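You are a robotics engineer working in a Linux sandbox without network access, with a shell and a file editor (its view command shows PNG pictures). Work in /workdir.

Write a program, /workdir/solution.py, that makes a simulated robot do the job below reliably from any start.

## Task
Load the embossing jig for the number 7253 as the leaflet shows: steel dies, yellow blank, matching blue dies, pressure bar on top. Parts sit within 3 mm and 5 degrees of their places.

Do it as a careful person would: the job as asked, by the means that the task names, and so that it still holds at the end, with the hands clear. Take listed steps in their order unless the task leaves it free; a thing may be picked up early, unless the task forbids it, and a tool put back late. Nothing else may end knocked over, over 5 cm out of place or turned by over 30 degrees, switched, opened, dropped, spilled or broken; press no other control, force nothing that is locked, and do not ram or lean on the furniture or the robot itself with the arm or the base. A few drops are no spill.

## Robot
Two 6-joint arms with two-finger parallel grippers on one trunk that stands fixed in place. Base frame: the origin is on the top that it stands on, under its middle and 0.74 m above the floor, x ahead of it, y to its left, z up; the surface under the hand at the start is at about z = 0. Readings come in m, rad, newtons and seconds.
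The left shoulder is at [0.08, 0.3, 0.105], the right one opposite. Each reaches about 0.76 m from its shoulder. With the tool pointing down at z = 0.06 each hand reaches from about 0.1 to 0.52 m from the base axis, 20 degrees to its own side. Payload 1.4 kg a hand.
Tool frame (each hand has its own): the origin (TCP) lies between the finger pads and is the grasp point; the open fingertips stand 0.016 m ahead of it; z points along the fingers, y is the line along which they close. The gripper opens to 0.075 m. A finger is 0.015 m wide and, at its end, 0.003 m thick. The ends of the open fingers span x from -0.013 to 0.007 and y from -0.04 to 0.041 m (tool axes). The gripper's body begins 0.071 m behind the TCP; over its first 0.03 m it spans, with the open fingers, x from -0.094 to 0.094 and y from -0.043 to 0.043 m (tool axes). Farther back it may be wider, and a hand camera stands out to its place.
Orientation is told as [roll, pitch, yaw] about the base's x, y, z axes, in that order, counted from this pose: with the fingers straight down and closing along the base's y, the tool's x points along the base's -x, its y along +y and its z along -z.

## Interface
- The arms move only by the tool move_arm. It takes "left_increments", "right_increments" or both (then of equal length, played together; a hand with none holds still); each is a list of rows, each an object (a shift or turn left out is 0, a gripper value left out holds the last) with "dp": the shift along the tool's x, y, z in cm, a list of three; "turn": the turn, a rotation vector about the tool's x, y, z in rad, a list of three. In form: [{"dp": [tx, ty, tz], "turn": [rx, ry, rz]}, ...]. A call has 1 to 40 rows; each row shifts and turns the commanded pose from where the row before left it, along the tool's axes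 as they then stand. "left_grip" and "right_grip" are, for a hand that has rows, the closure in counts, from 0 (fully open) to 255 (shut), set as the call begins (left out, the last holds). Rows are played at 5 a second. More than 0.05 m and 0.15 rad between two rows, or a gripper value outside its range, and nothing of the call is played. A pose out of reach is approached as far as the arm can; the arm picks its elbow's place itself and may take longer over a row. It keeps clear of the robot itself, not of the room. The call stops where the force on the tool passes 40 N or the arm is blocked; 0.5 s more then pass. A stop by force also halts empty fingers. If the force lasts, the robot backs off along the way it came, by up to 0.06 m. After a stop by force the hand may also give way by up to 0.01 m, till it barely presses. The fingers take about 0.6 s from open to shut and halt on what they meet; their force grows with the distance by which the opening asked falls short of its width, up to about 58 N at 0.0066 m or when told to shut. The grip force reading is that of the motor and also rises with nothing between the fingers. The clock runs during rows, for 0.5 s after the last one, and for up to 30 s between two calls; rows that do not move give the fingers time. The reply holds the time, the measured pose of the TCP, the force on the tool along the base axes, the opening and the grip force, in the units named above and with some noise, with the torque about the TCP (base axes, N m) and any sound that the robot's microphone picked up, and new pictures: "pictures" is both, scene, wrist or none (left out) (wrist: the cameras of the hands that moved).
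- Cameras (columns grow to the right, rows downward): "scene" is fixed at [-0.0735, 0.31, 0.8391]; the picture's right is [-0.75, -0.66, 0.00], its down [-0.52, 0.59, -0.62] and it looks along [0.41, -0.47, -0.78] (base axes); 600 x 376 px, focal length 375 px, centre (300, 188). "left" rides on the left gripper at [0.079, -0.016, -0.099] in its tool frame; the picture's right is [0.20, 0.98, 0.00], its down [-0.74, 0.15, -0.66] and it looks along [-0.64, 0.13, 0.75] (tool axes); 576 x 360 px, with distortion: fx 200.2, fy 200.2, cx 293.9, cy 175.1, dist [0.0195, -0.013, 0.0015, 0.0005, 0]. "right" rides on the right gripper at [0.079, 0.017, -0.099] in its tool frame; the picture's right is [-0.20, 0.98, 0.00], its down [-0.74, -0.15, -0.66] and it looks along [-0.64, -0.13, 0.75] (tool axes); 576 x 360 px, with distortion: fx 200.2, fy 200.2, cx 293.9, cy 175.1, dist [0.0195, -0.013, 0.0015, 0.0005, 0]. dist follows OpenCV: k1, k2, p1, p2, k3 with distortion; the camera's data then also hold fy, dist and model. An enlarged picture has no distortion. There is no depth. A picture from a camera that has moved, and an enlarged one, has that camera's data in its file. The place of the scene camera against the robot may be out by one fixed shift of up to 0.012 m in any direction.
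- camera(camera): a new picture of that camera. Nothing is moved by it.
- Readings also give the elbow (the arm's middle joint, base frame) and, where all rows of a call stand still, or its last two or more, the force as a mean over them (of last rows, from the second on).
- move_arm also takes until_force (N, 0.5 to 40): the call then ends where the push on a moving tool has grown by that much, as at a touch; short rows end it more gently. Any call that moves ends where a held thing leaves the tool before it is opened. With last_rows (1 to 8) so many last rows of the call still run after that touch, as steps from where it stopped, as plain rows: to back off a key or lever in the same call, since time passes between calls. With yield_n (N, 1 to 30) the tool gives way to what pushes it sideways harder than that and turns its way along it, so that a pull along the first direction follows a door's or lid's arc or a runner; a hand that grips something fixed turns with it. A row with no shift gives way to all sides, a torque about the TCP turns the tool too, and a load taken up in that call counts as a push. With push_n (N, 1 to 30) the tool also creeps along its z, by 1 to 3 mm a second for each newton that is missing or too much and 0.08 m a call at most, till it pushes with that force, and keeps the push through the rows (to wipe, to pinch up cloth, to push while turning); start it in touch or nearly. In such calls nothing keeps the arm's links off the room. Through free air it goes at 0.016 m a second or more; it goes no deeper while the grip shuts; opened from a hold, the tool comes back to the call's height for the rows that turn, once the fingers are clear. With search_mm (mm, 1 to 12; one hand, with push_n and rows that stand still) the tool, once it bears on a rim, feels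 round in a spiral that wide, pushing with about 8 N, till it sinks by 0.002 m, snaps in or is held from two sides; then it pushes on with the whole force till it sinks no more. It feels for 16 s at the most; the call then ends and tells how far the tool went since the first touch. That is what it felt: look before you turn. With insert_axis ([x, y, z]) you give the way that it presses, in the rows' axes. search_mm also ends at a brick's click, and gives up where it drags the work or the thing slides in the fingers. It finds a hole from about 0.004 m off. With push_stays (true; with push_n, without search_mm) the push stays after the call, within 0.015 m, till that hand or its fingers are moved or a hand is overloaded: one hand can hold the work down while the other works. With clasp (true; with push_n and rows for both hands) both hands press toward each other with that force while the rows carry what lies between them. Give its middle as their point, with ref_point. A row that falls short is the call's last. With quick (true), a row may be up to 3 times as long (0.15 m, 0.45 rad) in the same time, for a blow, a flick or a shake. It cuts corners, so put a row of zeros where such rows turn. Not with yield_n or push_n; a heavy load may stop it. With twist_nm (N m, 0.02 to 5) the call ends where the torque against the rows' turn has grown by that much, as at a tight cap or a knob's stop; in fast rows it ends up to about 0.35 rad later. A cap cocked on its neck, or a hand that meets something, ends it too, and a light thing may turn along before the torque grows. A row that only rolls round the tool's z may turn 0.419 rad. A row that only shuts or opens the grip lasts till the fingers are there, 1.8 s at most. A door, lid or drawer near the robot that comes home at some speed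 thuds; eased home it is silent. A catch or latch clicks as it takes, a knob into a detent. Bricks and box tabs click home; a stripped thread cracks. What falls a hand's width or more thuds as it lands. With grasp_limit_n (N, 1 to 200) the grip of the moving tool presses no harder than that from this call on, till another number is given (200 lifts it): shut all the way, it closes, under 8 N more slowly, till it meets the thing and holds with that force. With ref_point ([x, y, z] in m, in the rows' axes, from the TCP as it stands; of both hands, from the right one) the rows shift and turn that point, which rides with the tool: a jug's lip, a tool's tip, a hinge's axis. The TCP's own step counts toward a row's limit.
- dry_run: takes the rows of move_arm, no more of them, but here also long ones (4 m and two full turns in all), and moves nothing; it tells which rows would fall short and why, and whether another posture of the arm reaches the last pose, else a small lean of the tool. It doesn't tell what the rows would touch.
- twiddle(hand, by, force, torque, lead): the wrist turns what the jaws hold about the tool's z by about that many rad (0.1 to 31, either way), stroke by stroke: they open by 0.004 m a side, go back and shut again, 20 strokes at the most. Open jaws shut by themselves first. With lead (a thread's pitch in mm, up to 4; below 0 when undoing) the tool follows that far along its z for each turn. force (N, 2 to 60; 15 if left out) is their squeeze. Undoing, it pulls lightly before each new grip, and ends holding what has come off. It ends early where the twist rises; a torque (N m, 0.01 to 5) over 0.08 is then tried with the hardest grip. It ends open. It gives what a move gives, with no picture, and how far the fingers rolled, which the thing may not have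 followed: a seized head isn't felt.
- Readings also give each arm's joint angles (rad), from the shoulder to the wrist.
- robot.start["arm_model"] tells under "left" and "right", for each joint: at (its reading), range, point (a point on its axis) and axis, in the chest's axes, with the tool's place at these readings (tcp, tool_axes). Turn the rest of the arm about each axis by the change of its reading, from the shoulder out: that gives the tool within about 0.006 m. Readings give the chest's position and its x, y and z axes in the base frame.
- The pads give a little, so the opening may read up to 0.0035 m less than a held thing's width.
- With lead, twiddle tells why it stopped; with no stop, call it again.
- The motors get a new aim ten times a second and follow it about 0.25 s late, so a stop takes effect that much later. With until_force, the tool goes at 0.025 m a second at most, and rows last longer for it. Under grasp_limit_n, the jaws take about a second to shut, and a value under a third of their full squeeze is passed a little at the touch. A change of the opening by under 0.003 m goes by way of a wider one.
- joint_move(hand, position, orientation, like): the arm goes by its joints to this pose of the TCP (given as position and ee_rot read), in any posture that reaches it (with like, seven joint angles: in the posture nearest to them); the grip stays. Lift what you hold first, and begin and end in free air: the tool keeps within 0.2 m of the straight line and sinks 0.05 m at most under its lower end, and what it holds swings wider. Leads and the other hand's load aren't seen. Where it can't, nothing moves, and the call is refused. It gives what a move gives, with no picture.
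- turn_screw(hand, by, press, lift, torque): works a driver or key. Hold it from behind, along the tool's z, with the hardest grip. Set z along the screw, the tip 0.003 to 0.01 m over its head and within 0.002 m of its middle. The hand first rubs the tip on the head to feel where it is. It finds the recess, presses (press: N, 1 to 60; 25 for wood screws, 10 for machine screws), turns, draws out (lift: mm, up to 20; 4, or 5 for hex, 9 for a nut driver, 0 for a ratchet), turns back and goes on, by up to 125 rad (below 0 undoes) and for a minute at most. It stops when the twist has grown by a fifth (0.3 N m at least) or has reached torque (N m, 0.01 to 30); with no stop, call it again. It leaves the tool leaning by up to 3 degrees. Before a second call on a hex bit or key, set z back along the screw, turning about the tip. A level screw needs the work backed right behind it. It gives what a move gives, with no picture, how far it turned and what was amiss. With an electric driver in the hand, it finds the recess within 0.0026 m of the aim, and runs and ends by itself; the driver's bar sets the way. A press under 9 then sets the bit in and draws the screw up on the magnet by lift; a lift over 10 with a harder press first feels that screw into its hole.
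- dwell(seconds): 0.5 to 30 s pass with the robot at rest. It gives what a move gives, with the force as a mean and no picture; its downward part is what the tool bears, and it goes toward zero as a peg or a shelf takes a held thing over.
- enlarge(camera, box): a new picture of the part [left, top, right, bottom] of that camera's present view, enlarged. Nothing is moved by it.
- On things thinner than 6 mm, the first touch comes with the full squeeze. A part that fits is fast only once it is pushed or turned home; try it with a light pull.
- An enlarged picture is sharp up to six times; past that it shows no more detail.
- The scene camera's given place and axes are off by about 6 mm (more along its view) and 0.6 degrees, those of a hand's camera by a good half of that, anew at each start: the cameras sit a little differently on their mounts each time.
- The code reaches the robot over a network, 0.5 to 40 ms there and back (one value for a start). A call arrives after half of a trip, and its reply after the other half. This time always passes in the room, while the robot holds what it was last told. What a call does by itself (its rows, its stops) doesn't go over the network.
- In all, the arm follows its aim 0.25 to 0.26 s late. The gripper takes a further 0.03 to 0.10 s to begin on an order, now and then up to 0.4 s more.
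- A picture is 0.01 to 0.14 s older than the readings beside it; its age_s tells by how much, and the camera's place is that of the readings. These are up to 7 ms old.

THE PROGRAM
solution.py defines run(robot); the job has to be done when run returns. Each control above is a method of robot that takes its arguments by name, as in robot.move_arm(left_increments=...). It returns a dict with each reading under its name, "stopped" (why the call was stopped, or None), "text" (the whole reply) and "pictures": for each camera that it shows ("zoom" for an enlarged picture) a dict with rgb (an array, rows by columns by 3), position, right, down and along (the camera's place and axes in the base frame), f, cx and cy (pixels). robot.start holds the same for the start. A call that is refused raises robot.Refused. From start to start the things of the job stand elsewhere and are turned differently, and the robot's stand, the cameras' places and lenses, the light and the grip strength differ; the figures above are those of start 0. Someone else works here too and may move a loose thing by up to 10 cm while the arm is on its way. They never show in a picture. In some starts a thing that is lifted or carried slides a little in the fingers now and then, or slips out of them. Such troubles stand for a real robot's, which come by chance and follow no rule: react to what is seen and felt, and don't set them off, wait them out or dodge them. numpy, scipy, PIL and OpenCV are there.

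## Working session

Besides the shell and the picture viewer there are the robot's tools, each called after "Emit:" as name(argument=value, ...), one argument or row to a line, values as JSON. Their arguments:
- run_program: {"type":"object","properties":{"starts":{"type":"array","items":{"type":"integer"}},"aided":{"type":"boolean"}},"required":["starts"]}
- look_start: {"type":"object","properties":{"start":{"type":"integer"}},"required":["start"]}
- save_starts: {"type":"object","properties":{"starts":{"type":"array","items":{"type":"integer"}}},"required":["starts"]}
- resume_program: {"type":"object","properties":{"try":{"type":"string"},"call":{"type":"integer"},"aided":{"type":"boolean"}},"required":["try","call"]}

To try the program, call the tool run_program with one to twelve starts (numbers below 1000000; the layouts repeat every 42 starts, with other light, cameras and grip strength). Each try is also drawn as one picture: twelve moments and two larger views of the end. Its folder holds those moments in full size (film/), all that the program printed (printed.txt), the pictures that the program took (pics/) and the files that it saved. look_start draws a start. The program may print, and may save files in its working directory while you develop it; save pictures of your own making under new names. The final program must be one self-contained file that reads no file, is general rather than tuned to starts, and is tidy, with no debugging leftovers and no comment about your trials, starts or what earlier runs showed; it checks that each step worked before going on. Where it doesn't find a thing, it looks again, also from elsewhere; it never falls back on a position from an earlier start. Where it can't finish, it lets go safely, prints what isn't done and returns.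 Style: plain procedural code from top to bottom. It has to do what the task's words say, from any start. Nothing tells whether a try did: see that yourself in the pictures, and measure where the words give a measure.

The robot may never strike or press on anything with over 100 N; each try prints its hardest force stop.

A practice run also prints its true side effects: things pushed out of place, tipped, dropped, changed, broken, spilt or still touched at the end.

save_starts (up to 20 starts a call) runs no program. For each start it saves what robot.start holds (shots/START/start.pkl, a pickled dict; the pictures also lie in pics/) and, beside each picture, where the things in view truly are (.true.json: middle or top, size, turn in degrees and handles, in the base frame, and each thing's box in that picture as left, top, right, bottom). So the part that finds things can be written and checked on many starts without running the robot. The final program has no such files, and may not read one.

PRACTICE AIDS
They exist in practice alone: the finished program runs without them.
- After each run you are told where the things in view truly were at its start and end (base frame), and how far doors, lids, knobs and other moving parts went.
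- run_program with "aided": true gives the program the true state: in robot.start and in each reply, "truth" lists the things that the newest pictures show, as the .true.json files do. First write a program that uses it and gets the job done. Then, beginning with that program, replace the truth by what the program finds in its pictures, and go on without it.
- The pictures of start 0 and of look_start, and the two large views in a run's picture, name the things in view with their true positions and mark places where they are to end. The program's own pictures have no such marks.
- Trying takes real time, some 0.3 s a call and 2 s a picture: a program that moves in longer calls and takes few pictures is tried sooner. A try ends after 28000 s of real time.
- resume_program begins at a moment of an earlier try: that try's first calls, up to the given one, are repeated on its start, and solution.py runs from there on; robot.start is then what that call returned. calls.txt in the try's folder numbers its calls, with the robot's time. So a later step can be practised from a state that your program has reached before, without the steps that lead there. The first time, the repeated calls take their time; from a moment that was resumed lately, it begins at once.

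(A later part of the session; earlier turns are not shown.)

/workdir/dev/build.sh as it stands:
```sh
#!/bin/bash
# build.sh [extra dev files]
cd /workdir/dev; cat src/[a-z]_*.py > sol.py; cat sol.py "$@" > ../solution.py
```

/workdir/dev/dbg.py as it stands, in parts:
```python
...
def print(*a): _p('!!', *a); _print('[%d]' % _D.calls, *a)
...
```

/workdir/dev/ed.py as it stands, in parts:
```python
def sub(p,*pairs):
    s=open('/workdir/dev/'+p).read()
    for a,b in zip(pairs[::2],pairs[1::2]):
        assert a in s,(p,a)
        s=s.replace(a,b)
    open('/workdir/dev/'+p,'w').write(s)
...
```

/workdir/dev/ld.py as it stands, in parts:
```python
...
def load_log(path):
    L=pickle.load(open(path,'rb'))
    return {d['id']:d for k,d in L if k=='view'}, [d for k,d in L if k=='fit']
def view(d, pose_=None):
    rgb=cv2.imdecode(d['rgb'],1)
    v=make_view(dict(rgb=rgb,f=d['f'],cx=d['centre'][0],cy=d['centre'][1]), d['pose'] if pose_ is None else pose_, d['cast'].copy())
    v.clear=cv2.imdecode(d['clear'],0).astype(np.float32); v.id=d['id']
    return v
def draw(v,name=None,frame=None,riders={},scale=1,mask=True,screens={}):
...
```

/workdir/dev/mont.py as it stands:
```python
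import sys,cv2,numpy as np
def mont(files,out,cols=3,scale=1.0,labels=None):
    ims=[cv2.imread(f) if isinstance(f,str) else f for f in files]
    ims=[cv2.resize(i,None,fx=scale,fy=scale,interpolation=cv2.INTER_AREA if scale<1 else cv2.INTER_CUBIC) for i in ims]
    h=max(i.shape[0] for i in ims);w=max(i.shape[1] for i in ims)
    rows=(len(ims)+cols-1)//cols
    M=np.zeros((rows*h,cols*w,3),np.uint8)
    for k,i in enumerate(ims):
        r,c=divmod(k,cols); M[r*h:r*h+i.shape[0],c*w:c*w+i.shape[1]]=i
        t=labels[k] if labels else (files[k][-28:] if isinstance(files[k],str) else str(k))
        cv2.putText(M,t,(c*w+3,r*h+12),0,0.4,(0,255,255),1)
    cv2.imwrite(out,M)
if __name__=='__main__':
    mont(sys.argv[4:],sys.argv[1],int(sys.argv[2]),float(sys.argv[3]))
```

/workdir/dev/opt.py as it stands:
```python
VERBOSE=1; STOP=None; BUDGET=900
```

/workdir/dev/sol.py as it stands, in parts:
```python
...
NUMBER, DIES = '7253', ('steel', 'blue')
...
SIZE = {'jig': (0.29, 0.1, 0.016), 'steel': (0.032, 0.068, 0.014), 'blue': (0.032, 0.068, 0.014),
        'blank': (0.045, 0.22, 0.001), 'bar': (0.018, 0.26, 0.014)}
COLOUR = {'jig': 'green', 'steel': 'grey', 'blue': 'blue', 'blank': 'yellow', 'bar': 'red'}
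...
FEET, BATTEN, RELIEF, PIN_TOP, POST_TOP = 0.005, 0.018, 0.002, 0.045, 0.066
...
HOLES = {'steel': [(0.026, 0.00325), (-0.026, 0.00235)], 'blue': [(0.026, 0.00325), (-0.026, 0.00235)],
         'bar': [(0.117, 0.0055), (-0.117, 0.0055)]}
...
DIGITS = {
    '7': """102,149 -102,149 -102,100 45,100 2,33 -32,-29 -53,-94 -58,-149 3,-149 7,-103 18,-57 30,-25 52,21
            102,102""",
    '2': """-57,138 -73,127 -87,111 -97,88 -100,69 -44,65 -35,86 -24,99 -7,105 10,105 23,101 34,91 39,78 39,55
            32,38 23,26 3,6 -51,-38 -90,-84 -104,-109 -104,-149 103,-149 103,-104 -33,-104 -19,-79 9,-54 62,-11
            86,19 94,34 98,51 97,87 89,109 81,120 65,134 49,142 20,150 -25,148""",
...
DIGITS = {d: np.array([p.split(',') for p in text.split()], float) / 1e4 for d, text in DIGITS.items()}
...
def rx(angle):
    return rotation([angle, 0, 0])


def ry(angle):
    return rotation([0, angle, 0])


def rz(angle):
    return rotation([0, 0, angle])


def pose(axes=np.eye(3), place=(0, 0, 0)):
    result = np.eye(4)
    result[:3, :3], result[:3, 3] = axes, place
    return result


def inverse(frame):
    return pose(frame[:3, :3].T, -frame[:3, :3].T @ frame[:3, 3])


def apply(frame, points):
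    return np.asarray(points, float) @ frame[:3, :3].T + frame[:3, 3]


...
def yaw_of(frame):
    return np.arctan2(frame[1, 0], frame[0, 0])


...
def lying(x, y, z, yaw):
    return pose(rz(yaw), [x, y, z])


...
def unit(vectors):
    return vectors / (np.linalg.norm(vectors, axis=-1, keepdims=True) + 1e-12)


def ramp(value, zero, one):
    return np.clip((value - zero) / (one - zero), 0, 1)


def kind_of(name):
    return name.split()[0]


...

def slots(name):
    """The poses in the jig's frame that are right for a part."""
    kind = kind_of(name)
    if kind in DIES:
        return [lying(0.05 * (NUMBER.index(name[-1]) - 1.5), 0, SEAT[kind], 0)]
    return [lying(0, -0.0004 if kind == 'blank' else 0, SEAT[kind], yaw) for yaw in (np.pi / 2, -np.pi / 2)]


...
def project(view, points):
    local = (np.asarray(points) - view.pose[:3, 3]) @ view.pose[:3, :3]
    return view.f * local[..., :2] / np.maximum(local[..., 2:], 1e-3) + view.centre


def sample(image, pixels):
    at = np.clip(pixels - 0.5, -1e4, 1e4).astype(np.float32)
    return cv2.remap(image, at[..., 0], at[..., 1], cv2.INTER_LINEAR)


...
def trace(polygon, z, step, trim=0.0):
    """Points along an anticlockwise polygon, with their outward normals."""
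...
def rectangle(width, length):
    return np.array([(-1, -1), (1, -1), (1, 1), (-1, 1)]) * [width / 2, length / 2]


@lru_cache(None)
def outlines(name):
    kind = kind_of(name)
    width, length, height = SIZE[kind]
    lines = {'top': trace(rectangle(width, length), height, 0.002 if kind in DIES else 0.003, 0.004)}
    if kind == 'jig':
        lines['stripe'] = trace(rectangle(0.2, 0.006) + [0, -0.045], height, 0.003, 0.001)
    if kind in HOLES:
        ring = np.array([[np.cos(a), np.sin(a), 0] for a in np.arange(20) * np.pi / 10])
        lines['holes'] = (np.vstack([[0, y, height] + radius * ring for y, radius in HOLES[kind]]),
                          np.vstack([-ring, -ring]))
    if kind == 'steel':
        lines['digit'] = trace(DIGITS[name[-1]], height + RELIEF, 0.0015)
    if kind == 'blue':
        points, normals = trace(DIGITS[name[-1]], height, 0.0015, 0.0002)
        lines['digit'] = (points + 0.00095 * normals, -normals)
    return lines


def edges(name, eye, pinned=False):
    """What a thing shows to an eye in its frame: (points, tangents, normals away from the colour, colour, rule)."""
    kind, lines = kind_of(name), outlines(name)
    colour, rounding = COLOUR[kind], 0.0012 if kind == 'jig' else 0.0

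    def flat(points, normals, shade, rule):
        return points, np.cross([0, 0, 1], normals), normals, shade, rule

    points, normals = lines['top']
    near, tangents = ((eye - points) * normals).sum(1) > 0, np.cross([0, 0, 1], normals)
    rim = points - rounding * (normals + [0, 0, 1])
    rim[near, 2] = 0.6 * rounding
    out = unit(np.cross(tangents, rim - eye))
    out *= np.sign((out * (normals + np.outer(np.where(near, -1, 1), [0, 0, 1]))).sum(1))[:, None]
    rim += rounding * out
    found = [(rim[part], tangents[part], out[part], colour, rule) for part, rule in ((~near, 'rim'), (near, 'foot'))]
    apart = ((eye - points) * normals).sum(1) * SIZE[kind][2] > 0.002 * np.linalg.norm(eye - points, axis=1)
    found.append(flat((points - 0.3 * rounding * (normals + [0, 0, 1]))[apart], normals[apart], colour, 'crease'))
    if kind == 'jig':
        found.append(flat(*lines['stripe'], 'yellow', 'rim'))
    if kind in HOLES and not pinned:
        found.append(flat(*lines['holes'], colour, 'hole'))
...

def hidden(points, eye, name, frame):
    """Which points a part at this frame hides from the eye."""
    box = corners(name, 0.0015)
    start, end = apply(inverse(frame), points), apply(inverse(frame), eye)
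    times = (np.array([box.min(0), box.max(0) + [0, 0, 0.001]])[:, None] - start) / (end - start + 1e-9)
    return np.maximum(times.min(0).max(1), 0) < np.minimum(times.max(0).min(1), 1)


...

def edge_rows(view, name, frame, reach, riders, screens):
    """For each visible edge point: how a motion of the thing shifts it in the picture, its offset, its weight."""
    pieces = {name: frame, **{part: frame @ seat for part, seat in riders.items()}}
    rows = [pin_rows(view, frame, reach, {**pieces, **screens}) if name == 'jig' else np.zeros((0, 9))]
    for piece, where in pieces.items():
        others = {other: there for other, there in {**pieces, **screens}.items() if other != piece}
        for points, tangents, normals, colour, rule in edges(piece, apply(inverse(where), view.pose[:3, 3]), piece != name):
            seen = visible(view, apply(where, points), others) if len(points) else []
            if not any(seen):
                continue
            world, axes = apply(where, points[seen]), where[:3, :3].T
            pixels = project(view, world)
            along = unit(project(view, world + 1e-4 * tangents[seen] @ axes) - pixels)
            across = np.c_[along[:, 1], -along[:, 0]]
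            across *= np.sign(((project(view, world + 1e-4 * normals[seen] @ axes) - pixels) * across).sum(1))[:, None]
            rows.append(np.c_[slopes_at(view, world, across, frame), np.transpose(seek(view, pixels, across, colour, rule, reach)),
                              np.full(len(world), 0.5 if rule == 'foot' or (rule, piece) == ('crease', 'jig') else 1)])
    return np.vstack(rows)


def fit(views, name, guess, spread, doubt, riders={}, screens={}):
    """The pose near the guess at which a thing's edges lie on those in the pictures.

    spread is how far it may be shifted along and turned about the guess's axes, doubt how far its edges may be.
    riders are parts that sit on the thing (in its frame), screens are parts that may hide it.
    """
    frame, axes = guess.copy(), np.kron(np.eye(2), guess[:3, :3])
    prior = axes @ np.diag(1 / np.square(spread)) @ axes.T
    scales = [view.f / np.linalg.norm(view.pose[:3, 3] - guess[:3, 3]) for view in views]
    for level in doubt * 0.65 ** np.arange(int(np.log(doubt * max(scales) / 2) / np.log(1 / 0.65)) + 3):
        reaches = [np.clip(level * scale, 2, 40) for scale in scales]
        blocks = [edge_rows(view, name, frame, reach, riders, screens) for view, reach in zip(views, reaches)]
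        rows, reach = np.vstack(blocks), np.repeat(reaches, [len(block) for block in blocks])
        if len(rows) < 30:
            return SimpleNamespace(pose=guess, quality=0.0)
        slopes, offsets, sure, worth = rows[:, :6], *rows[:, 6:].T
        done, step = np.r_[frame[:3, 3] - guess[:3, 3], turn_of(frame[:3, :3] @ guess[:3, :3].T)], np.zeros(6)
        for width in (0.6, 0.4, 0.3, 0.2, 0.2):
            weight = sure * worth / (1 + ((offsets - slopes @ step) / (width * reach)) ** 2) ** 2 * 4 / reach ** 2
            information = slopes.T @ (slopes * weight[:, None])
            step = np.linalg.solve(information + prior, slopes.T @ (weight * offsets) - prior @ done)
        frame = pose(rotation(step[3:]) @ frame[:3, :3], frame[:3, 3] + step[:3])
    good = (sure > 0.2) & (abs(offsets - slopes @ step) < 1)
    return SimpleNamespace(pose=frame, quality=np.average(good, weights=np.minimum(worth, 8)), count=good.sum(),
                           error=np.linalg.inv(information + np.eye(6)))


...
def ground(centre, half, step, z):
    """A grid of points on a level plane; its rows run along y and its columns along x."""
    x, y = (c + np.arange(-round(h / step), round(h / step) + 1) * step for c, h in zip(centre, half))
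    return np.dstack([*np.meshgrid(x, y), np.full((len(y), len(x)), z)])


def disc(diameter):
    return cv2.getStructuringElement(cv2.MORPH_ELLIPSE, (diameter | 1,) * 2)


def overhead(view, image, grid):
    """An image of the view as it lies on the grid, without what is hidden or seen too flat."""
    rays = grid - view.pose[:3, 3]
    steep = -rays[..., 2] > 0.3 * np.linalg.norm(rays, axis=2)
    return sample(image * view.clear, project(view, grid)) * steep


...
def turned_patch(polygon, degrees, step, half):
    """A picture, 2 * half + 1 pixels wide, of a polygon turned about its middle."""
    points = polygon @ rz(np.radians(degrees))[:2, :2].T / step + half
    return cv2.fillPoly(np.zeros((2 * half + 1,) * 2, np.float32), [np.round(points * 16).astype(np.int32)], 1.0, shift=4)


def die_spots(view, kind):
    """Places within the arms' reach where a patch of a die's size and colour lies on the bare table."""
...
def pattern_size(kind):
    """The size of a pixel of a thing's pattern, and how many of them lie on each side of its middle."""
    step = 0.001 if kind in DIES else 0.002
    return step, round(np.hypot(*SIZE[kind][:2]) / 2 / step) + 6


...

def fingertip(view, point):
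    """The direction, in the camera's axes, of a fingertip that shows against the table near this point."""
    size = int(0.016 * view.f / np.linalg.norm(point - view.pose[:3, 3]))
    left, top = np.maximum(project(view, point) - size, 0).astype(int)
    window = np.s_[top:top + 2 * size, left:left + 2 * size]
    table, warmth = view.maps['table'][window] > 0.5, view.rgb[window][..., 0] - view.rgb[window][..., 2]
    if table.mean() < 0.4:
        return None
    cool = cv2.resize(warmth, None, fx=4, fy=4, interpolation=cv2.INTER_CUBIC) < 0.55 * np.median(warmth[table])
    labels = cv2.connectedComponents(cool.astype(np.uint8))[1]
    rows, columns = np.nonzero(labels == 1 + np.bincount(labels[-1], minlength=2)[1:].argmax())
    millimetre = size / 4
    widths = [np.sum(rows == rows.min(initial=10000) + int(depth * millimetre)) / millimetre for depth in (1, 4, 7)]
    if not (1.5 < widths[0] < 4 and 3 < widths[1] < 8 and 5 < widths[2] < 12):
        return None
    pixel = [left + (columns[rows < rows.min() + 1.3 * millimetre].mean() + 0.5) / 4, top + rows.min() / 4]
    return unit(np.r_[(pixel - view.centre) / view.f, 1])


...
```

View /workdir/dev/o1.png

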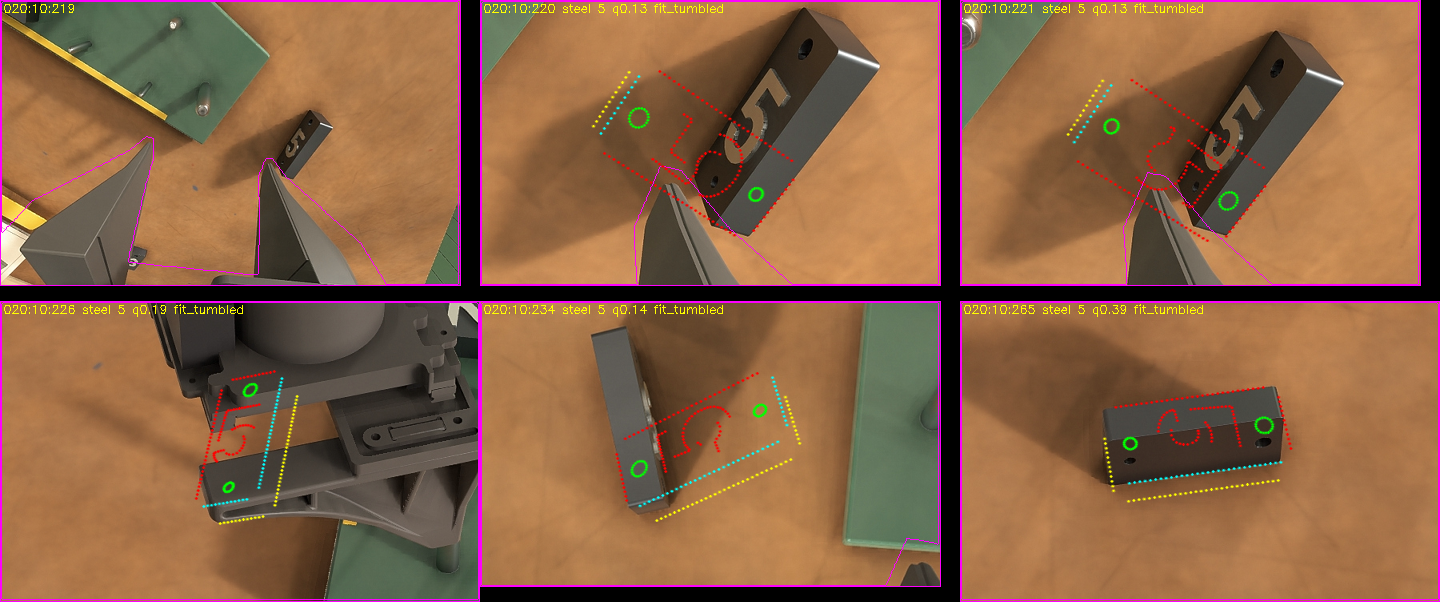

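```bash
cd /workdir/dev; cat ld.py | head -50; cat > y1.py <<'E'
from ld import *
from mont import mont
V,F=load_log('../runs/020_start10/log.pkl')
ims=[];lab=[]
for i in sorted(V):
    if 218<=i<=282:
        v=view(V[i]); s=die_spots(v,'steel')
        near=[np.round(1000*x[:2]) for x in s if np.linalg.norm(x[:2]-[0.359,0.468])<0.06]
        px=project(v,np.array([0.359,0.468,0.016]))
        if 0<px[0]<v.rgb.shape[1] and 0<px[1]<v.rgb.shape[0]: print(i,V[i]['camera'],'f%.0f'%v.f,'d%.2f'%np.linalg.norm(v.pose[:3,3]-[0.359,0.468,0.016]),near)
for i in (219,220,234,265):
    v=view(V[i]); ims+=[v.rgb.astype(np.uint8),(255*np.dstack([v.maps['table'],v.maps['white'],v.maps['grey']])).astype(np.uint8)]; lab+=[str(i),'maps']
mont(ims,'o1.png',4,0.6,lab)
E
python3 y1.py
```

```text
import pickle, cv2, numpy as np, sol
from sol import *
np.set_printoptions(precision=1, suppress=True, linewidth=170)
def fmt(T): return '%s r%s y%.1f' % (1000 * T[:3, 3], np.degrees([-T[1, 2], T[0, 2]]), np.degrees(yaw_of(T)))
def load_log(path):
    L=pickle.load(open(path,'rb'))
    return {d['id']:d for k,d in L if k=='view'}, [d for k,d in L if k=='fit']
def view(d, pose_=None):
    rgb=cv2.imdecode(d['rgb'],1)
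    v=make_view(dict(rgb=rgb,f=d['f'],cx=d['centre'][0],cy=d['centre'][1]), d['pose'] if pose_ is None else pose_, d['cast'].copy())
    v.clear=cv2.imdecode(d['clear'],0).astype(np.float32); v.id=d['id']
    return v
def draw(v,name=None,frame=None,riders={},scale=1,mask=True,screens={}):
    im=cv2.resize(v.rgb[...,::-1].astype(np.uint8),None,fx=scale,fy=scale,interpolation=cv2.INTER_CUBIC)
    if mask:
        c=cv2.findContours((cv2.resize(v.clear,None,fx=scale,fy=scale)<0.5).astype(np.uint8),cv2.RETR_LIST,cv2.CHAIN_APPROX_SIMPLE)[0]
        cv2.drawContours(im,c,-1,(255,0,255),1)
    if name:
        for piece,where in {name:frame,**{p:frame@s for p,s in riders.items()}}.items():
            for pts,t,n,col,rule in edges(piece,apply(inverse(where),v.pose[:3,3]),piece!=name):
                if not len(pts): continue
                for p in project(v,apply(where,pts)):
                    if abs(p).max()<1e4: cv2.circle(im,(int(p[0]*scale*16-8),int(p[1]*scale*16-8)),12,{'rim':(0,0,255),'foot':(0,255,255),'crease':(255,255,0),'hole':(0,255,0),'pin':(255,0,255)}[rule],-1,cv2.LINE_AA,4)
    return im
def remask(v,d):
    v.clear=np.ones_like(v.clear); v.clear[:3], v.clear[-3:], v.clear[:, :3], v.clear[:, -3:] = 0, 0, 0, 0
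    if 'tool' in d: cover_hand(v, v.pose@inverse(d['pose'])@d['tool'], d['width'])
    return v
218 left f177 d0.25 [array([351., 477.])]
219 left f260 d0.25 [array([351., 477.])]
220 left f855 d0.25 [array([363., 486.])]
221 left f765 d0.25 [array([357., 483.])]
222 left f630 d0.25 [array([351., 477.])]
223 scene f425 d0.83 [array([348., 447.])]
224 scene f1288 d0.83 [array([348., 447.])]
227 scene f2538 d0.83 [array([345., 447.])]
231 left f177 d0.40 [array([360., 471.])]
232 left f399 d0.40 [array([357., 468.])]
233 left f1198 d0.40 [array([357., 474.])]
234 left f1196 d0.40 [array([357., 468.])]
235 left f1041 d0.40 [array([357., 468.])]
237 left f177 d0.41 [array([351., 471.])]
238 left f360 d0.41 [array([351., 471.])]
239 left f1028 d0.41 [array([348., 471.])]
240 left f1058 d0.41 [array([348., 471.])]
241 left f935 d0.41 [array([348., 471.])]
243 left f177 d0.48 []
245 left f177 d0.56 []
262 scene f425 d0.83 [array([348., 447.])]
263 scene f1288 d0.83 [array([348., 447.])]
264 scene f2538 d0.83 [array([345., 447.])]
265 scene f2551 d0.83 [array([345., 447.])]
266 scene f2538 d0.83 [array([345., 447.])]
269 left f177 d0.48 [array([360., 471.])]
270 left f1143 d0.48 [array([360., 468.])]
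272 left f177 d0.45 [array([366., 474.])]
273 left f507 d0.45 [array([366., 468.])]
274 left f1157 d0.45 [array([366., 468.])]
275 left f1102 d0.45 [array([366., 468.])]
276 left f1176 d0.45 [array([366., 468.])]
278 left f177 d0.45 [array([360., 474.])]
279 left f433 d0.45 [array([363., 471.])]
280 left f1000 d0.45 [array([360., 471.])]
281 left f959 d0.45 [array([360., 471.])]
```

View /workdir/dev/o1.png

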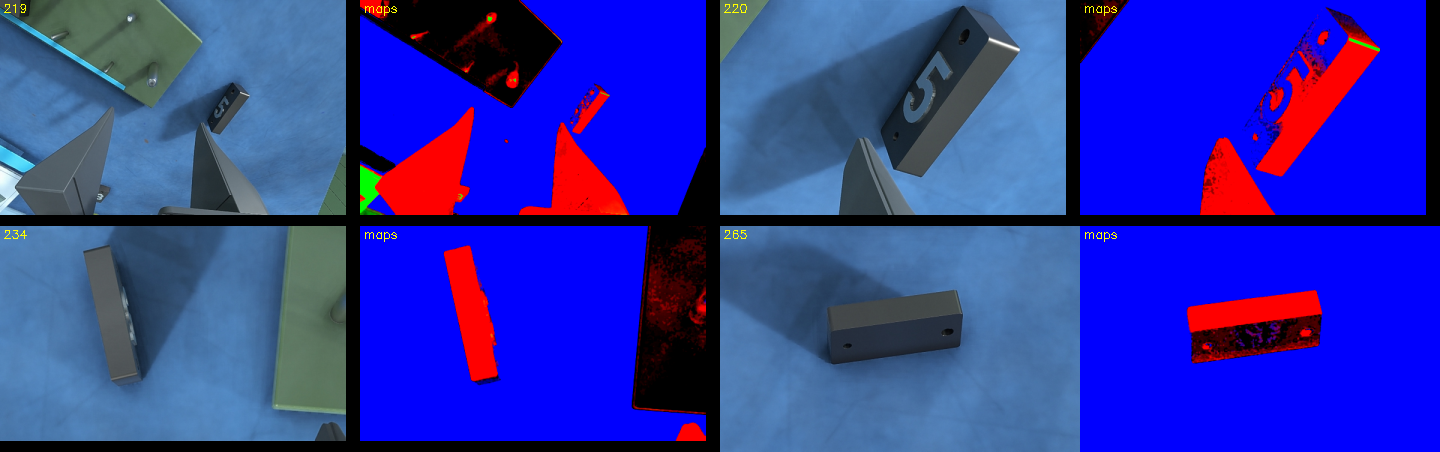

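```bash
cd /workdir/dev; python3 - <<'E'
from ld import *
from mont import mont
V,F=load_log('../runs/020_start1/log.pkl')
fs=[f for f in F if f['name'].startswith('blue') and f['by']=='sight']
ids=sorted({f['views'][0] for f in fs})[::3][:4]
mont([draw(view(V[i]),mask=False) for i in ids],'o1.png',4,0.6,[str(i) for i in ids])
E
```

```text
(no output)
```

View /workdir/dev/o1.png

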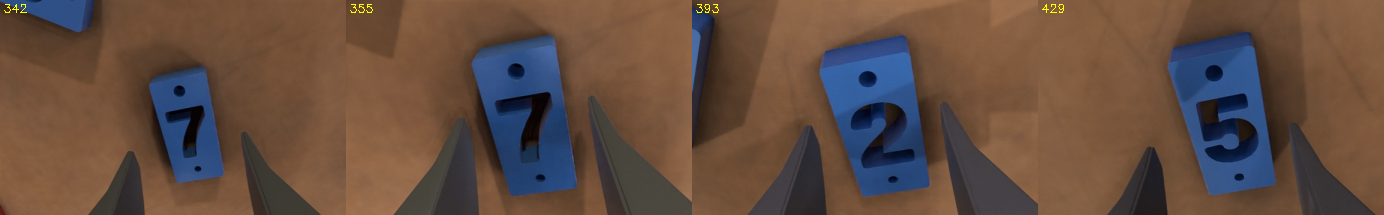

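```bash
cd /workdir/dev; cp -r src src_v3; cat ed.py; cat > e6.py <<'E'
from ed import *
A,B,C,D,E,F=['src/'+n+'.py' for n in 'a_geometry b_vision c_motion d_plan e_job f_run'.split()]
sub(A,'''def slots(name):''','''def middle_of(name):
    return pose(place=[0, 0, SIZE[kind_of(name)][2] / 2])


def rolled(name, frame, axes):
    """A part's pose, turned about its middle and its own axes."""
    return frame @ middle_of(name) @ pose(axes) @ inverse(middle_of(name))


def face_up(frame):
    """Which face of a thing at this pose is uppermost: 1, 2, 3 for its x, y, z, below zero for the opposite ones."""
    axis = int(abs(frame[2, :3]).argmax())
    return (axis + 1) * int(np.sign(frame[2, axis]))


@lru_cache(None)
def stance(name, face):
    """A frame like a thing's own, and its size in it, for the thing standing with this face up."""
    size, up = np.array(SIZE[kind_of(name)]), np.eye(3)[abs(face) - 1] * np.sign(face)
    across = np.eye(3)[0 if abs(face) == 3 else 2]
    axes = np.c_[across, np.cross(up, across), up]
    return pose(axes, middle_of(name)[:3, 3] - up * size[abs(face) - 1] / 2), abs(size @ axes)


def foot_of(name, frame):
    return frame @ stance(name, face_up(frame))[0]


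def settled(name, frame, z):
    """The pose at which a thing stands level, at height z, on the face that is lowest now."""
    foot = foot_of(name, frame)
    return lying(*foot[:2, 3], z, yaw_of(foot)) @ inverse(foot) @ frame


def slots(name):''')

cut(B,'''@lru_cache(None)
def outlines(name):''','''def hidden(points, eye, name, frame):''','''@lru_cache(None)
def outlines(name, face):
    """The edges of the face that is up, in the frame of that stance, and the markings on the thing's own top."""
    kind = kind_of(name)
    (width, length, tall), height = stance(name, face)[1], SIZE[kind][2]
    lines = {'top': trace(rectangle(width, length), tall, 0.002 if kind in DIES else 0.003, 0.004)}
    if kind == 'jig':
        lines['stripe'] = trace(rectangle(0.2, 0.006) + [0, -0.045], height, 0.003, 0.001)
    if kind in HOLES:
        ring = np.array([[np.cos(a), np.sin(a), 0] for a in np.arange(20) * np.pi / 10])
        lines['holes'] = (np.vstack([[0, y, height] + radius * ring for y, radius in HOLES[kind]]),
                          np.vstack([-ring, -ring]))
    if kind == 'steel':
        lines['digit'] = trace(DIGITS[name[-1]], height + RELIEF, 0.0015)
    if kind == 'blue':
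        points, normals = trace(DIGITS[name[-1]], height, 0.0015, 0.0002)
        lines['digit'] = (points + 0.00095 * normals, -normals)
    return lines


def flat_edge(points, normals, colour, rule):
    return points, np.cross([0, 0, 1], normals), normals, colour, rule


def body_edges(name, face, eye):
    """The outline of a thing's body, and the creases within it, for an eye in the frame of its stance."""
    colour, rounding = COLOUR[kind_of(name)], 0.0012 if name == 'jig' else 0.0
    points, normals = outlines(name, face)['top']
    ahead, tangents = ((eye - points) * normals).sum(1), np.cross([0, 0, 1], normals)
    near, rim = ahead > 0, points - rounding * (normals + [0, 0, 1])
    rim[near, 2] = 0.6 * rounding
    out = unit(np.cross(tangents, rim - eye))
    out *= np.sign((out * (normals + np.outer(np.where(near, -1, 1), [0, 0, 1]))).sum(1))[:, None]
    rim += rounding * out
    apart = ahead * points[:, 2] > 0.002 * np.linalg.norm(eye - points, axis=1)
    return [(rim[part], tangents[part], out[part], colour, rule) for part, rule in ((~near, 'rim'), (near, 'foot'))] + [
        flat_edge((points - 0.3 * rounding * (normals + [0, 0, 1]))[apart], normals[apart], colour, 'crease')]


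def facing(name, eye):
    """1 if an eye in a thing's frame has a fair view of its top, -1 if of its underside, else 0."""
    slope = unit(eye - middle_of(name)[:3, 3])[2]
    return int(np.sign(slope)) * (abs(slope) > 0.3)


def edges(name, frame, eye, pinned):
    """What a thing shows to an eye, in its frame: (points, tangents, normals away from the colour, colour, rule)."""
    kind, face, eye = kind_of(name), face_up(frame), apply(inverse(frame), eye)
    lines, foot, side = outlines(name, face), stance(name, face)[0], facing(name, eye)
    found = [(apply(foot, points), tangents @ foot[:3, :3].T, normals @ foot[:3, :3].T, colour, rule)
             for points, tangents, normals, colour, rule in body_edges(name, face, apply(inverse(foot), eye))]
    if kind == 'jig':
        found.append(flat_edge(*lines['stripe'], 'yellow', 'rim'))
    for cut in ['holes'] * (kind in HOLES and not pinned) + ['digit'] * (kind == 'blue') if side else []:
        found.append(flat_edge(lines[cut][0] * [1, 1, side > 0], lines[cut][1], COLOUR[kind], 'hole'))
    if kind == 'steel' and face == 3:
        points, normals = lines['digit']
        far = ((eye - points) * normals).sum(1) < 0.1 * eye[2]
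        found.append(flat_edge(points[far], normals[far], 'white', 'rim'))
    return found


''')
sub(B,'''def edge_rows(view, name, frame, reach, riders, screens):''','''def edge_rows(view, name, frame, reach, riders, screens, pinned):''',
'''edges(piece, apply(inverse(where), view.pose[:3, 3]), piece != name):''','''edges(piece, where, view.pose[:3, 3], pinned or piece != name):''',
'''def fit(views, name, guess, spread, doubt, riders={}, screens={}):''','''def fit(views, name, guess, spread, doubt, riders={}, screens={}, pinned=False):''',
'''    riders are parts that sit on the thing (in its frame), screens are parts that may hide it.
''','''    riders are parts that sit on the thing (in its frame), screens are parts that may hide it. A pinned part
    has pins in its holes.
''',
'''edge_rows(view, name, frame, reach, riders, screens) for''','''edge_rows(view, name, frame, reach, riders, screens, pinned) for''')
cut(B,'''@lru_cache(None)
def pattern(name, degrees):''','''def fingertip(view, point):''','''@lru_cache(None)
def pattern(name, face, degrees):
    """A picture of the face that is up: high on the body, low around it and on a die's digit."""
    kind = kind_of(name)
    (step, half), (width, length, _) = pattern_size(kind), stance(name, face)[1]
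    top, mask = (turned_patch(rectangle(width + more, length + more), degrees, step, half) for more in (-step, 12 * step))
    if (kind, face) in (('steel', 3), ('blue', 3), ('blue', -3)):
        digit = DIGITS[name[-1]] * [1, np.sign(face)]
        top -= turned_patch(digit, degrees, step, half) * (2 if kind == 'steel' else 1.5)
    top = cv2.GaussianBlur(top, (0, 0), 1.0)
    top = (top - top[mask > 0].mean()) * mask
    return top / np.linalg.norm(top)


def best_match(view, names, guess, reach, turns, others={}):
    """(score, name, pose) for the name, shift and turn (in degrees) of the guess that match the picture best.

    others are known parts of the same colour; they count for less.
    """
    kind, eye, face = kind_of(names[0]), view.pose[:3, 3], face_up(guess)
    (step, half), (foot, size) = pattern_size(kind), stance(names[0], face)
    grid = ground((0, 0), (reach + half * step,) * 2, step, size[2] + (kind == 'steel') * RELIEF / 2)
    world, grid = apply(guess @ foot, grid), grid[half:-half, half:-half, :2]
    body = overhead(view, view.maps[COLOUR[kind]], world)
    if kind == 'blue':
        blue = overhead(view, view.rgb[..., 2], world)
        top = np.percentile(blue[body > 0.5], 70) if (body > 0.5).any() else 255
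        body = body * ramp(blue, 0.4 * top + 1, 0.9 * top + 2)
    else:
        body = body - overhead(view, view.maps['white' if kind == 'steel' else 'table'], world)
    for other, frame in others.items():
        body[hidden(2 * world.reshape(-1, 3) - eye, eye, other, frame).reshape(body.shape)] *= 0.4
    ranked, near = [], 1 - 1.5 * np.linalg.norm(grid, axis=2)
    for name, degrees in product(names, turns):
        match = near * cv2.matchTemplate(body.astype(np.float32), pattern(name, face, degrees), cv2.TM_CCORR)
        ranked.append((match.max(), name, degrees, *grid.reshape(-1, 2)[match.argmax()]))
    score, name, degrees, x, y = max(ranked)
    return score, name, guess @ foot @ lying(x, y, 0, np.radians(degrees)) @ inverse(foot)


def read_digit(view, kind, frame):
    """(agreement, name, pose) for the digit that a die shows, and the way round at which the die then lies."""
    readings = [(0.0, kind, frame)]
    for digit, turn in product(NUMBER, (np.eye(3), rz(np.pi), rx(np.pi), ry(np.pi))):
        turned = rolled(kind, frame, turn)
        side = facing(kind, apply(inverse(turned), view.pose[:3, 3]))
        if side == 0 or (side, kind) == (-1, 'steel'):
            continue
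        grid = ground((0, 0), (0.013, 0.018), 0.0005, (side > 0) * (0.0155 if kind == 'steel' else 0.014))
        pixels = project(view, apply(turned, grid))
        seen = sample(view.clear, pixels) > 0.99
        shape = cv2.fillPoly(np.zeros(grid.shape[:2], np.float32),
                             [np.round((DIGITS[digit] + [0.013, 0.018]) * 2000).astype(np.int32)], 1.0)
        if kind == 'blue':
            shape = -cv2.dilate(shape, disc(5))
        light, shape = sample(view.rgb[..., 2], pixels)[seen], cv2.GaussianBlur(shape, (0, 0), 1.5)[seen]
        agreement = unit(light - light.mean()) @ unit(shape - shape.mean()) if seen.mean() > 0.6 else 0.0
        readings.append((agreement - 0.02 * (face_up(turned) == -3), f'{kind} {digit}', turned))
    return max(readings, key=lambda reading: reading[0])


''')
E
python3 e6.py
sed -i 's/edges(piece,apply(inverse(where),v.pose\[:3,3\]),piece!=name)/edges(piece,where,v.pose[:3,3],piece!=name)/' ld.py
./build.sh dbg.py opt.py
cat > y2.py <<'E'
# how safely do the mirrored readings lose against the true one for upright blue dies?
from ld import *
import sol,collections
out=collections.defaultdict(list)
for s in (0,1,2,3):
    V,F=load_log(f'../runs/020_start{s}/log.pkl')
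    for f in F:
        if f['name'].startswith('blue') and f['by'] in('identify','sight') and f['quality']>0.5 and f['doubt']in(0.003,0.007):
            v=view(V[f['views'][0]]); v.pose=f['poses'][0]
            rs=[]; m=max
            sol.max=lambda r,key=None:(rs.extend(r),m(r,key=key))[1]
            a,n,T=read_digit(v,'blue',f['pose']); del sol.max
            up=m(r[0] for r in rs if face_up(r[2])==3); dn=m(r[0] for r in rs if face_up(r[2])==-3)
            out[f['name'],f['by']].append((round(up,2),round(dn,2)))
for k in sorted(out): print(k,[(float(a),float(b)) for a,b in out[k]][:8])
E
python3 y2.py
```

```text
def sub(p,*pairs):
    s=open('/workdir/dev/'+p).read()
    for a,b in zip(pairs[::2],pairs[1::2]):
        assert a in s,(p,a)
        s=s.replace(a,b)
    open('/workdir/dev/'+p,'w').write(s)
def cut(p,a,b,new):
    s=open('/workdir/dev/'+p).read(); i=s.index(a); j=s.index(b,i) if b else len(s)
    open('/workdir/dev/'+p,'w').write(s[:i]+new+s[j:])
('blue 2', 'identify') [(0.9399999976158142, 0.7200000286102295), (0.9599999785423279, 0.75), (0.949999988079071, 0.7400000095367432), (0.9399999976158142, 0.7300000190734863)]
('blue 2', 'sight') [(0.9300000071525574, 0.7300000190734863), (0.9300000071525574, 0.7300000190734863), (0.9300000071525574, 0.7300000190734863), (0.949999988079071, 0.7300000190734863), (0.949999988079071, 0.7300000190734863), (0.949999988079071, 0.7300000190734863), (0.9300000071525574, 0.699999988079071), (0.9300000071525574, 0.699999988079071)]
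('blue 3', 'identify') [(0.8299999833106995, 0.7900000214576721), (0.9599999785423279, 0.9100000262260437), (0.9700000286102295, 0.9100000262260437), (0.9200000166893005, 0.8700000047683716)]
('blue 3', 'sight') [(0.949999988079071, 0.8799999952316284), (0.949999988079071, 0.8799999952316284), (0.949999988079071, 0.8799999952316284), (0.9399999976158142, 0.8899999856948853), (0.9399999976158142, 0.8899999856948853), (0.9399999976158142, 0.8899999856948853), (0.9599999785423279, 0.8999999761581421), (0.9599999785423279, 0.8999999761581421)]
('blue 5', 'identify') [(0.949999988079071, 0.7200000286102295), (0.9399999976158142, 0.7300000190734863), (0.9599999785423279, 0.7300000190734863), (0.9200000166893005, 0.6800000071525574)]
('blue 5', 'sight') [(0.9300000071525574, 0.6899999976158142), (0.9300000071525574, 0.6899999976158142), (0.9300000071525574, 0.6899999976158142), (0.949999988079071, 0.7099999785423279), (0.949999988079071, 0.7099999785423279), (0.949999988079071, 0.7099999785423279), (0.9399999976158142, 0.6800000071525574), (0.9399999976158142, 0.6800000071525574)]
('blue 7', 'identify') [(0.9700000286102295, 0.49000000953674316), (0.9700000286102295, 0.47999998927116394), (0.9599999785423279, 0.49000000953674316), (0.949999988079071, 0.5)]
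('blue 7', 'sight') [(0.8999999761581421, 0.47999998927116394), (0.8999999761581421, 0.47999998927116394), (0.8999999761581421, 0.47999998927116394), (0.9399999976158142, 0.47999998927116394), (0.9399999976158142, 0.47999998927116394), (0.9399999976158142, 0.47999998927116394), (0.949999988079071, 0.5), (0.949999988079071, 0.5)]
```

```bash
cd /workdir/dev; cat > e7.py <<'E'
from ed import *
A,B,C,D,E,F=['src/'+n+'.py' for n in 'a_geometry b_vision c_motion d_plan e_job f_run'.split()]
cut(B,'''def read_digit(view, kind, frame):''','''def fingertip(view, point):''','''@lru_cache(None)
def marking(name):
    """A grid on a die's top and how light the die is there: a bright digit, or a dark digit and dark holes."""
    blue = kind_of(name) == 'blue'
    grid = ground((0, 0), (0.013, 0.031 if blue else 0.018), 0.0005, 0.014 if blue else 0.0155)
    shape = cv2.fillPoly(np.zeros(grid.shape[:2], np.float32),
                         [np.round((DIGITS[name[-1]] - grid[0, 0, :2]) * 2000).astype(np.int32)], 1.0)
    if blue:
        shape = -cv2.dilate(shape, disc(5))
        for y, radius in HOLES['blue']:
            shape[np.linalg.norm(grid[..., :2] - [0, y], axis=2) < radius] = -1
    return grid, cv2.GaussianBlur(shape, (0, 0), 1.5)


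def read_digit(view, kind, frame):
    """(agreement, name, pose) for the digit that a die shows, and the way round at which the die then lies."""
    readings = [(0.0, kind, frame)]
    for digit, turn in product(NUMBER, (np.eye(3), rz(np.pi), rx(np.pi), ry(np.pi))):
        turned, (grid, shape) = rolled(kind, frame, turn), marking(f'{kind} {digit}')
        side = facing(kind, apply(inverse(turned), view.pose[:3, 3]))
        pixels = project(view, apply(turned, grid * [1, 1, side > 0]))
        seen = sample(view.clear, pixels) > 0.99
        if seen.mean() > 0.6 and (side > 0 or (side, kind) == (-1, 'blue')):
            light, shape = sample(view.rgb[..., 2], pixels)[seen], shape[seen]
            readings.append((unit(light - light.mean()) @ unit(shape - shape.mean()), f'{kind} {digit}', turned))
    return max(readings, key=lambda reading: reading[0])


''')
E
python3 e7.py; ./build.sh dbg.py opt.py; sed -i 's/(round(up,2),round(dn,2))/(int(100*up),int(100*dn))/; s/\[(float(a),float(b)) for a,b in out\[k\]\]/out[k]/' y2.py; python3 y2.py
```

```text
('blue 2', 'identify') [(95, 80), (96, 82), (96, 80), (95, 80)]
('blue 2', 'sight') [(93, 80), (93, 80), (93, 80), (95, 80), (95, 80), (95, 80), (94, 78), (94, 78)]
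('blue 3', 'identify') [(72, 67), (96, 92), (97, 92), (94, 90)]
('blue 3', 'sight') [(94, 90), (94, 90), (94, 90), (94, 90), (94, 90), (94, 90), (95, 90), (95, 90)]
('blue 5', 'identify') [(96, 81), (95, 81), (96, 81), (94, 79)]
('blue 5', 'sight') [(94, 77), (94, 77), (94, 77), (95, 79), (95, 79), (95, 79), (95, 78), (95, 78)]
('blue 7', 'identify') [(96, 63), (96, 61), (95, 63), (94, 63)]
('blue 7', 'sight') [(91, 63), (91, 63), (91, 63), (93, 61), (93, 61), (93, 61), (95, 64), (95, 64)]
```

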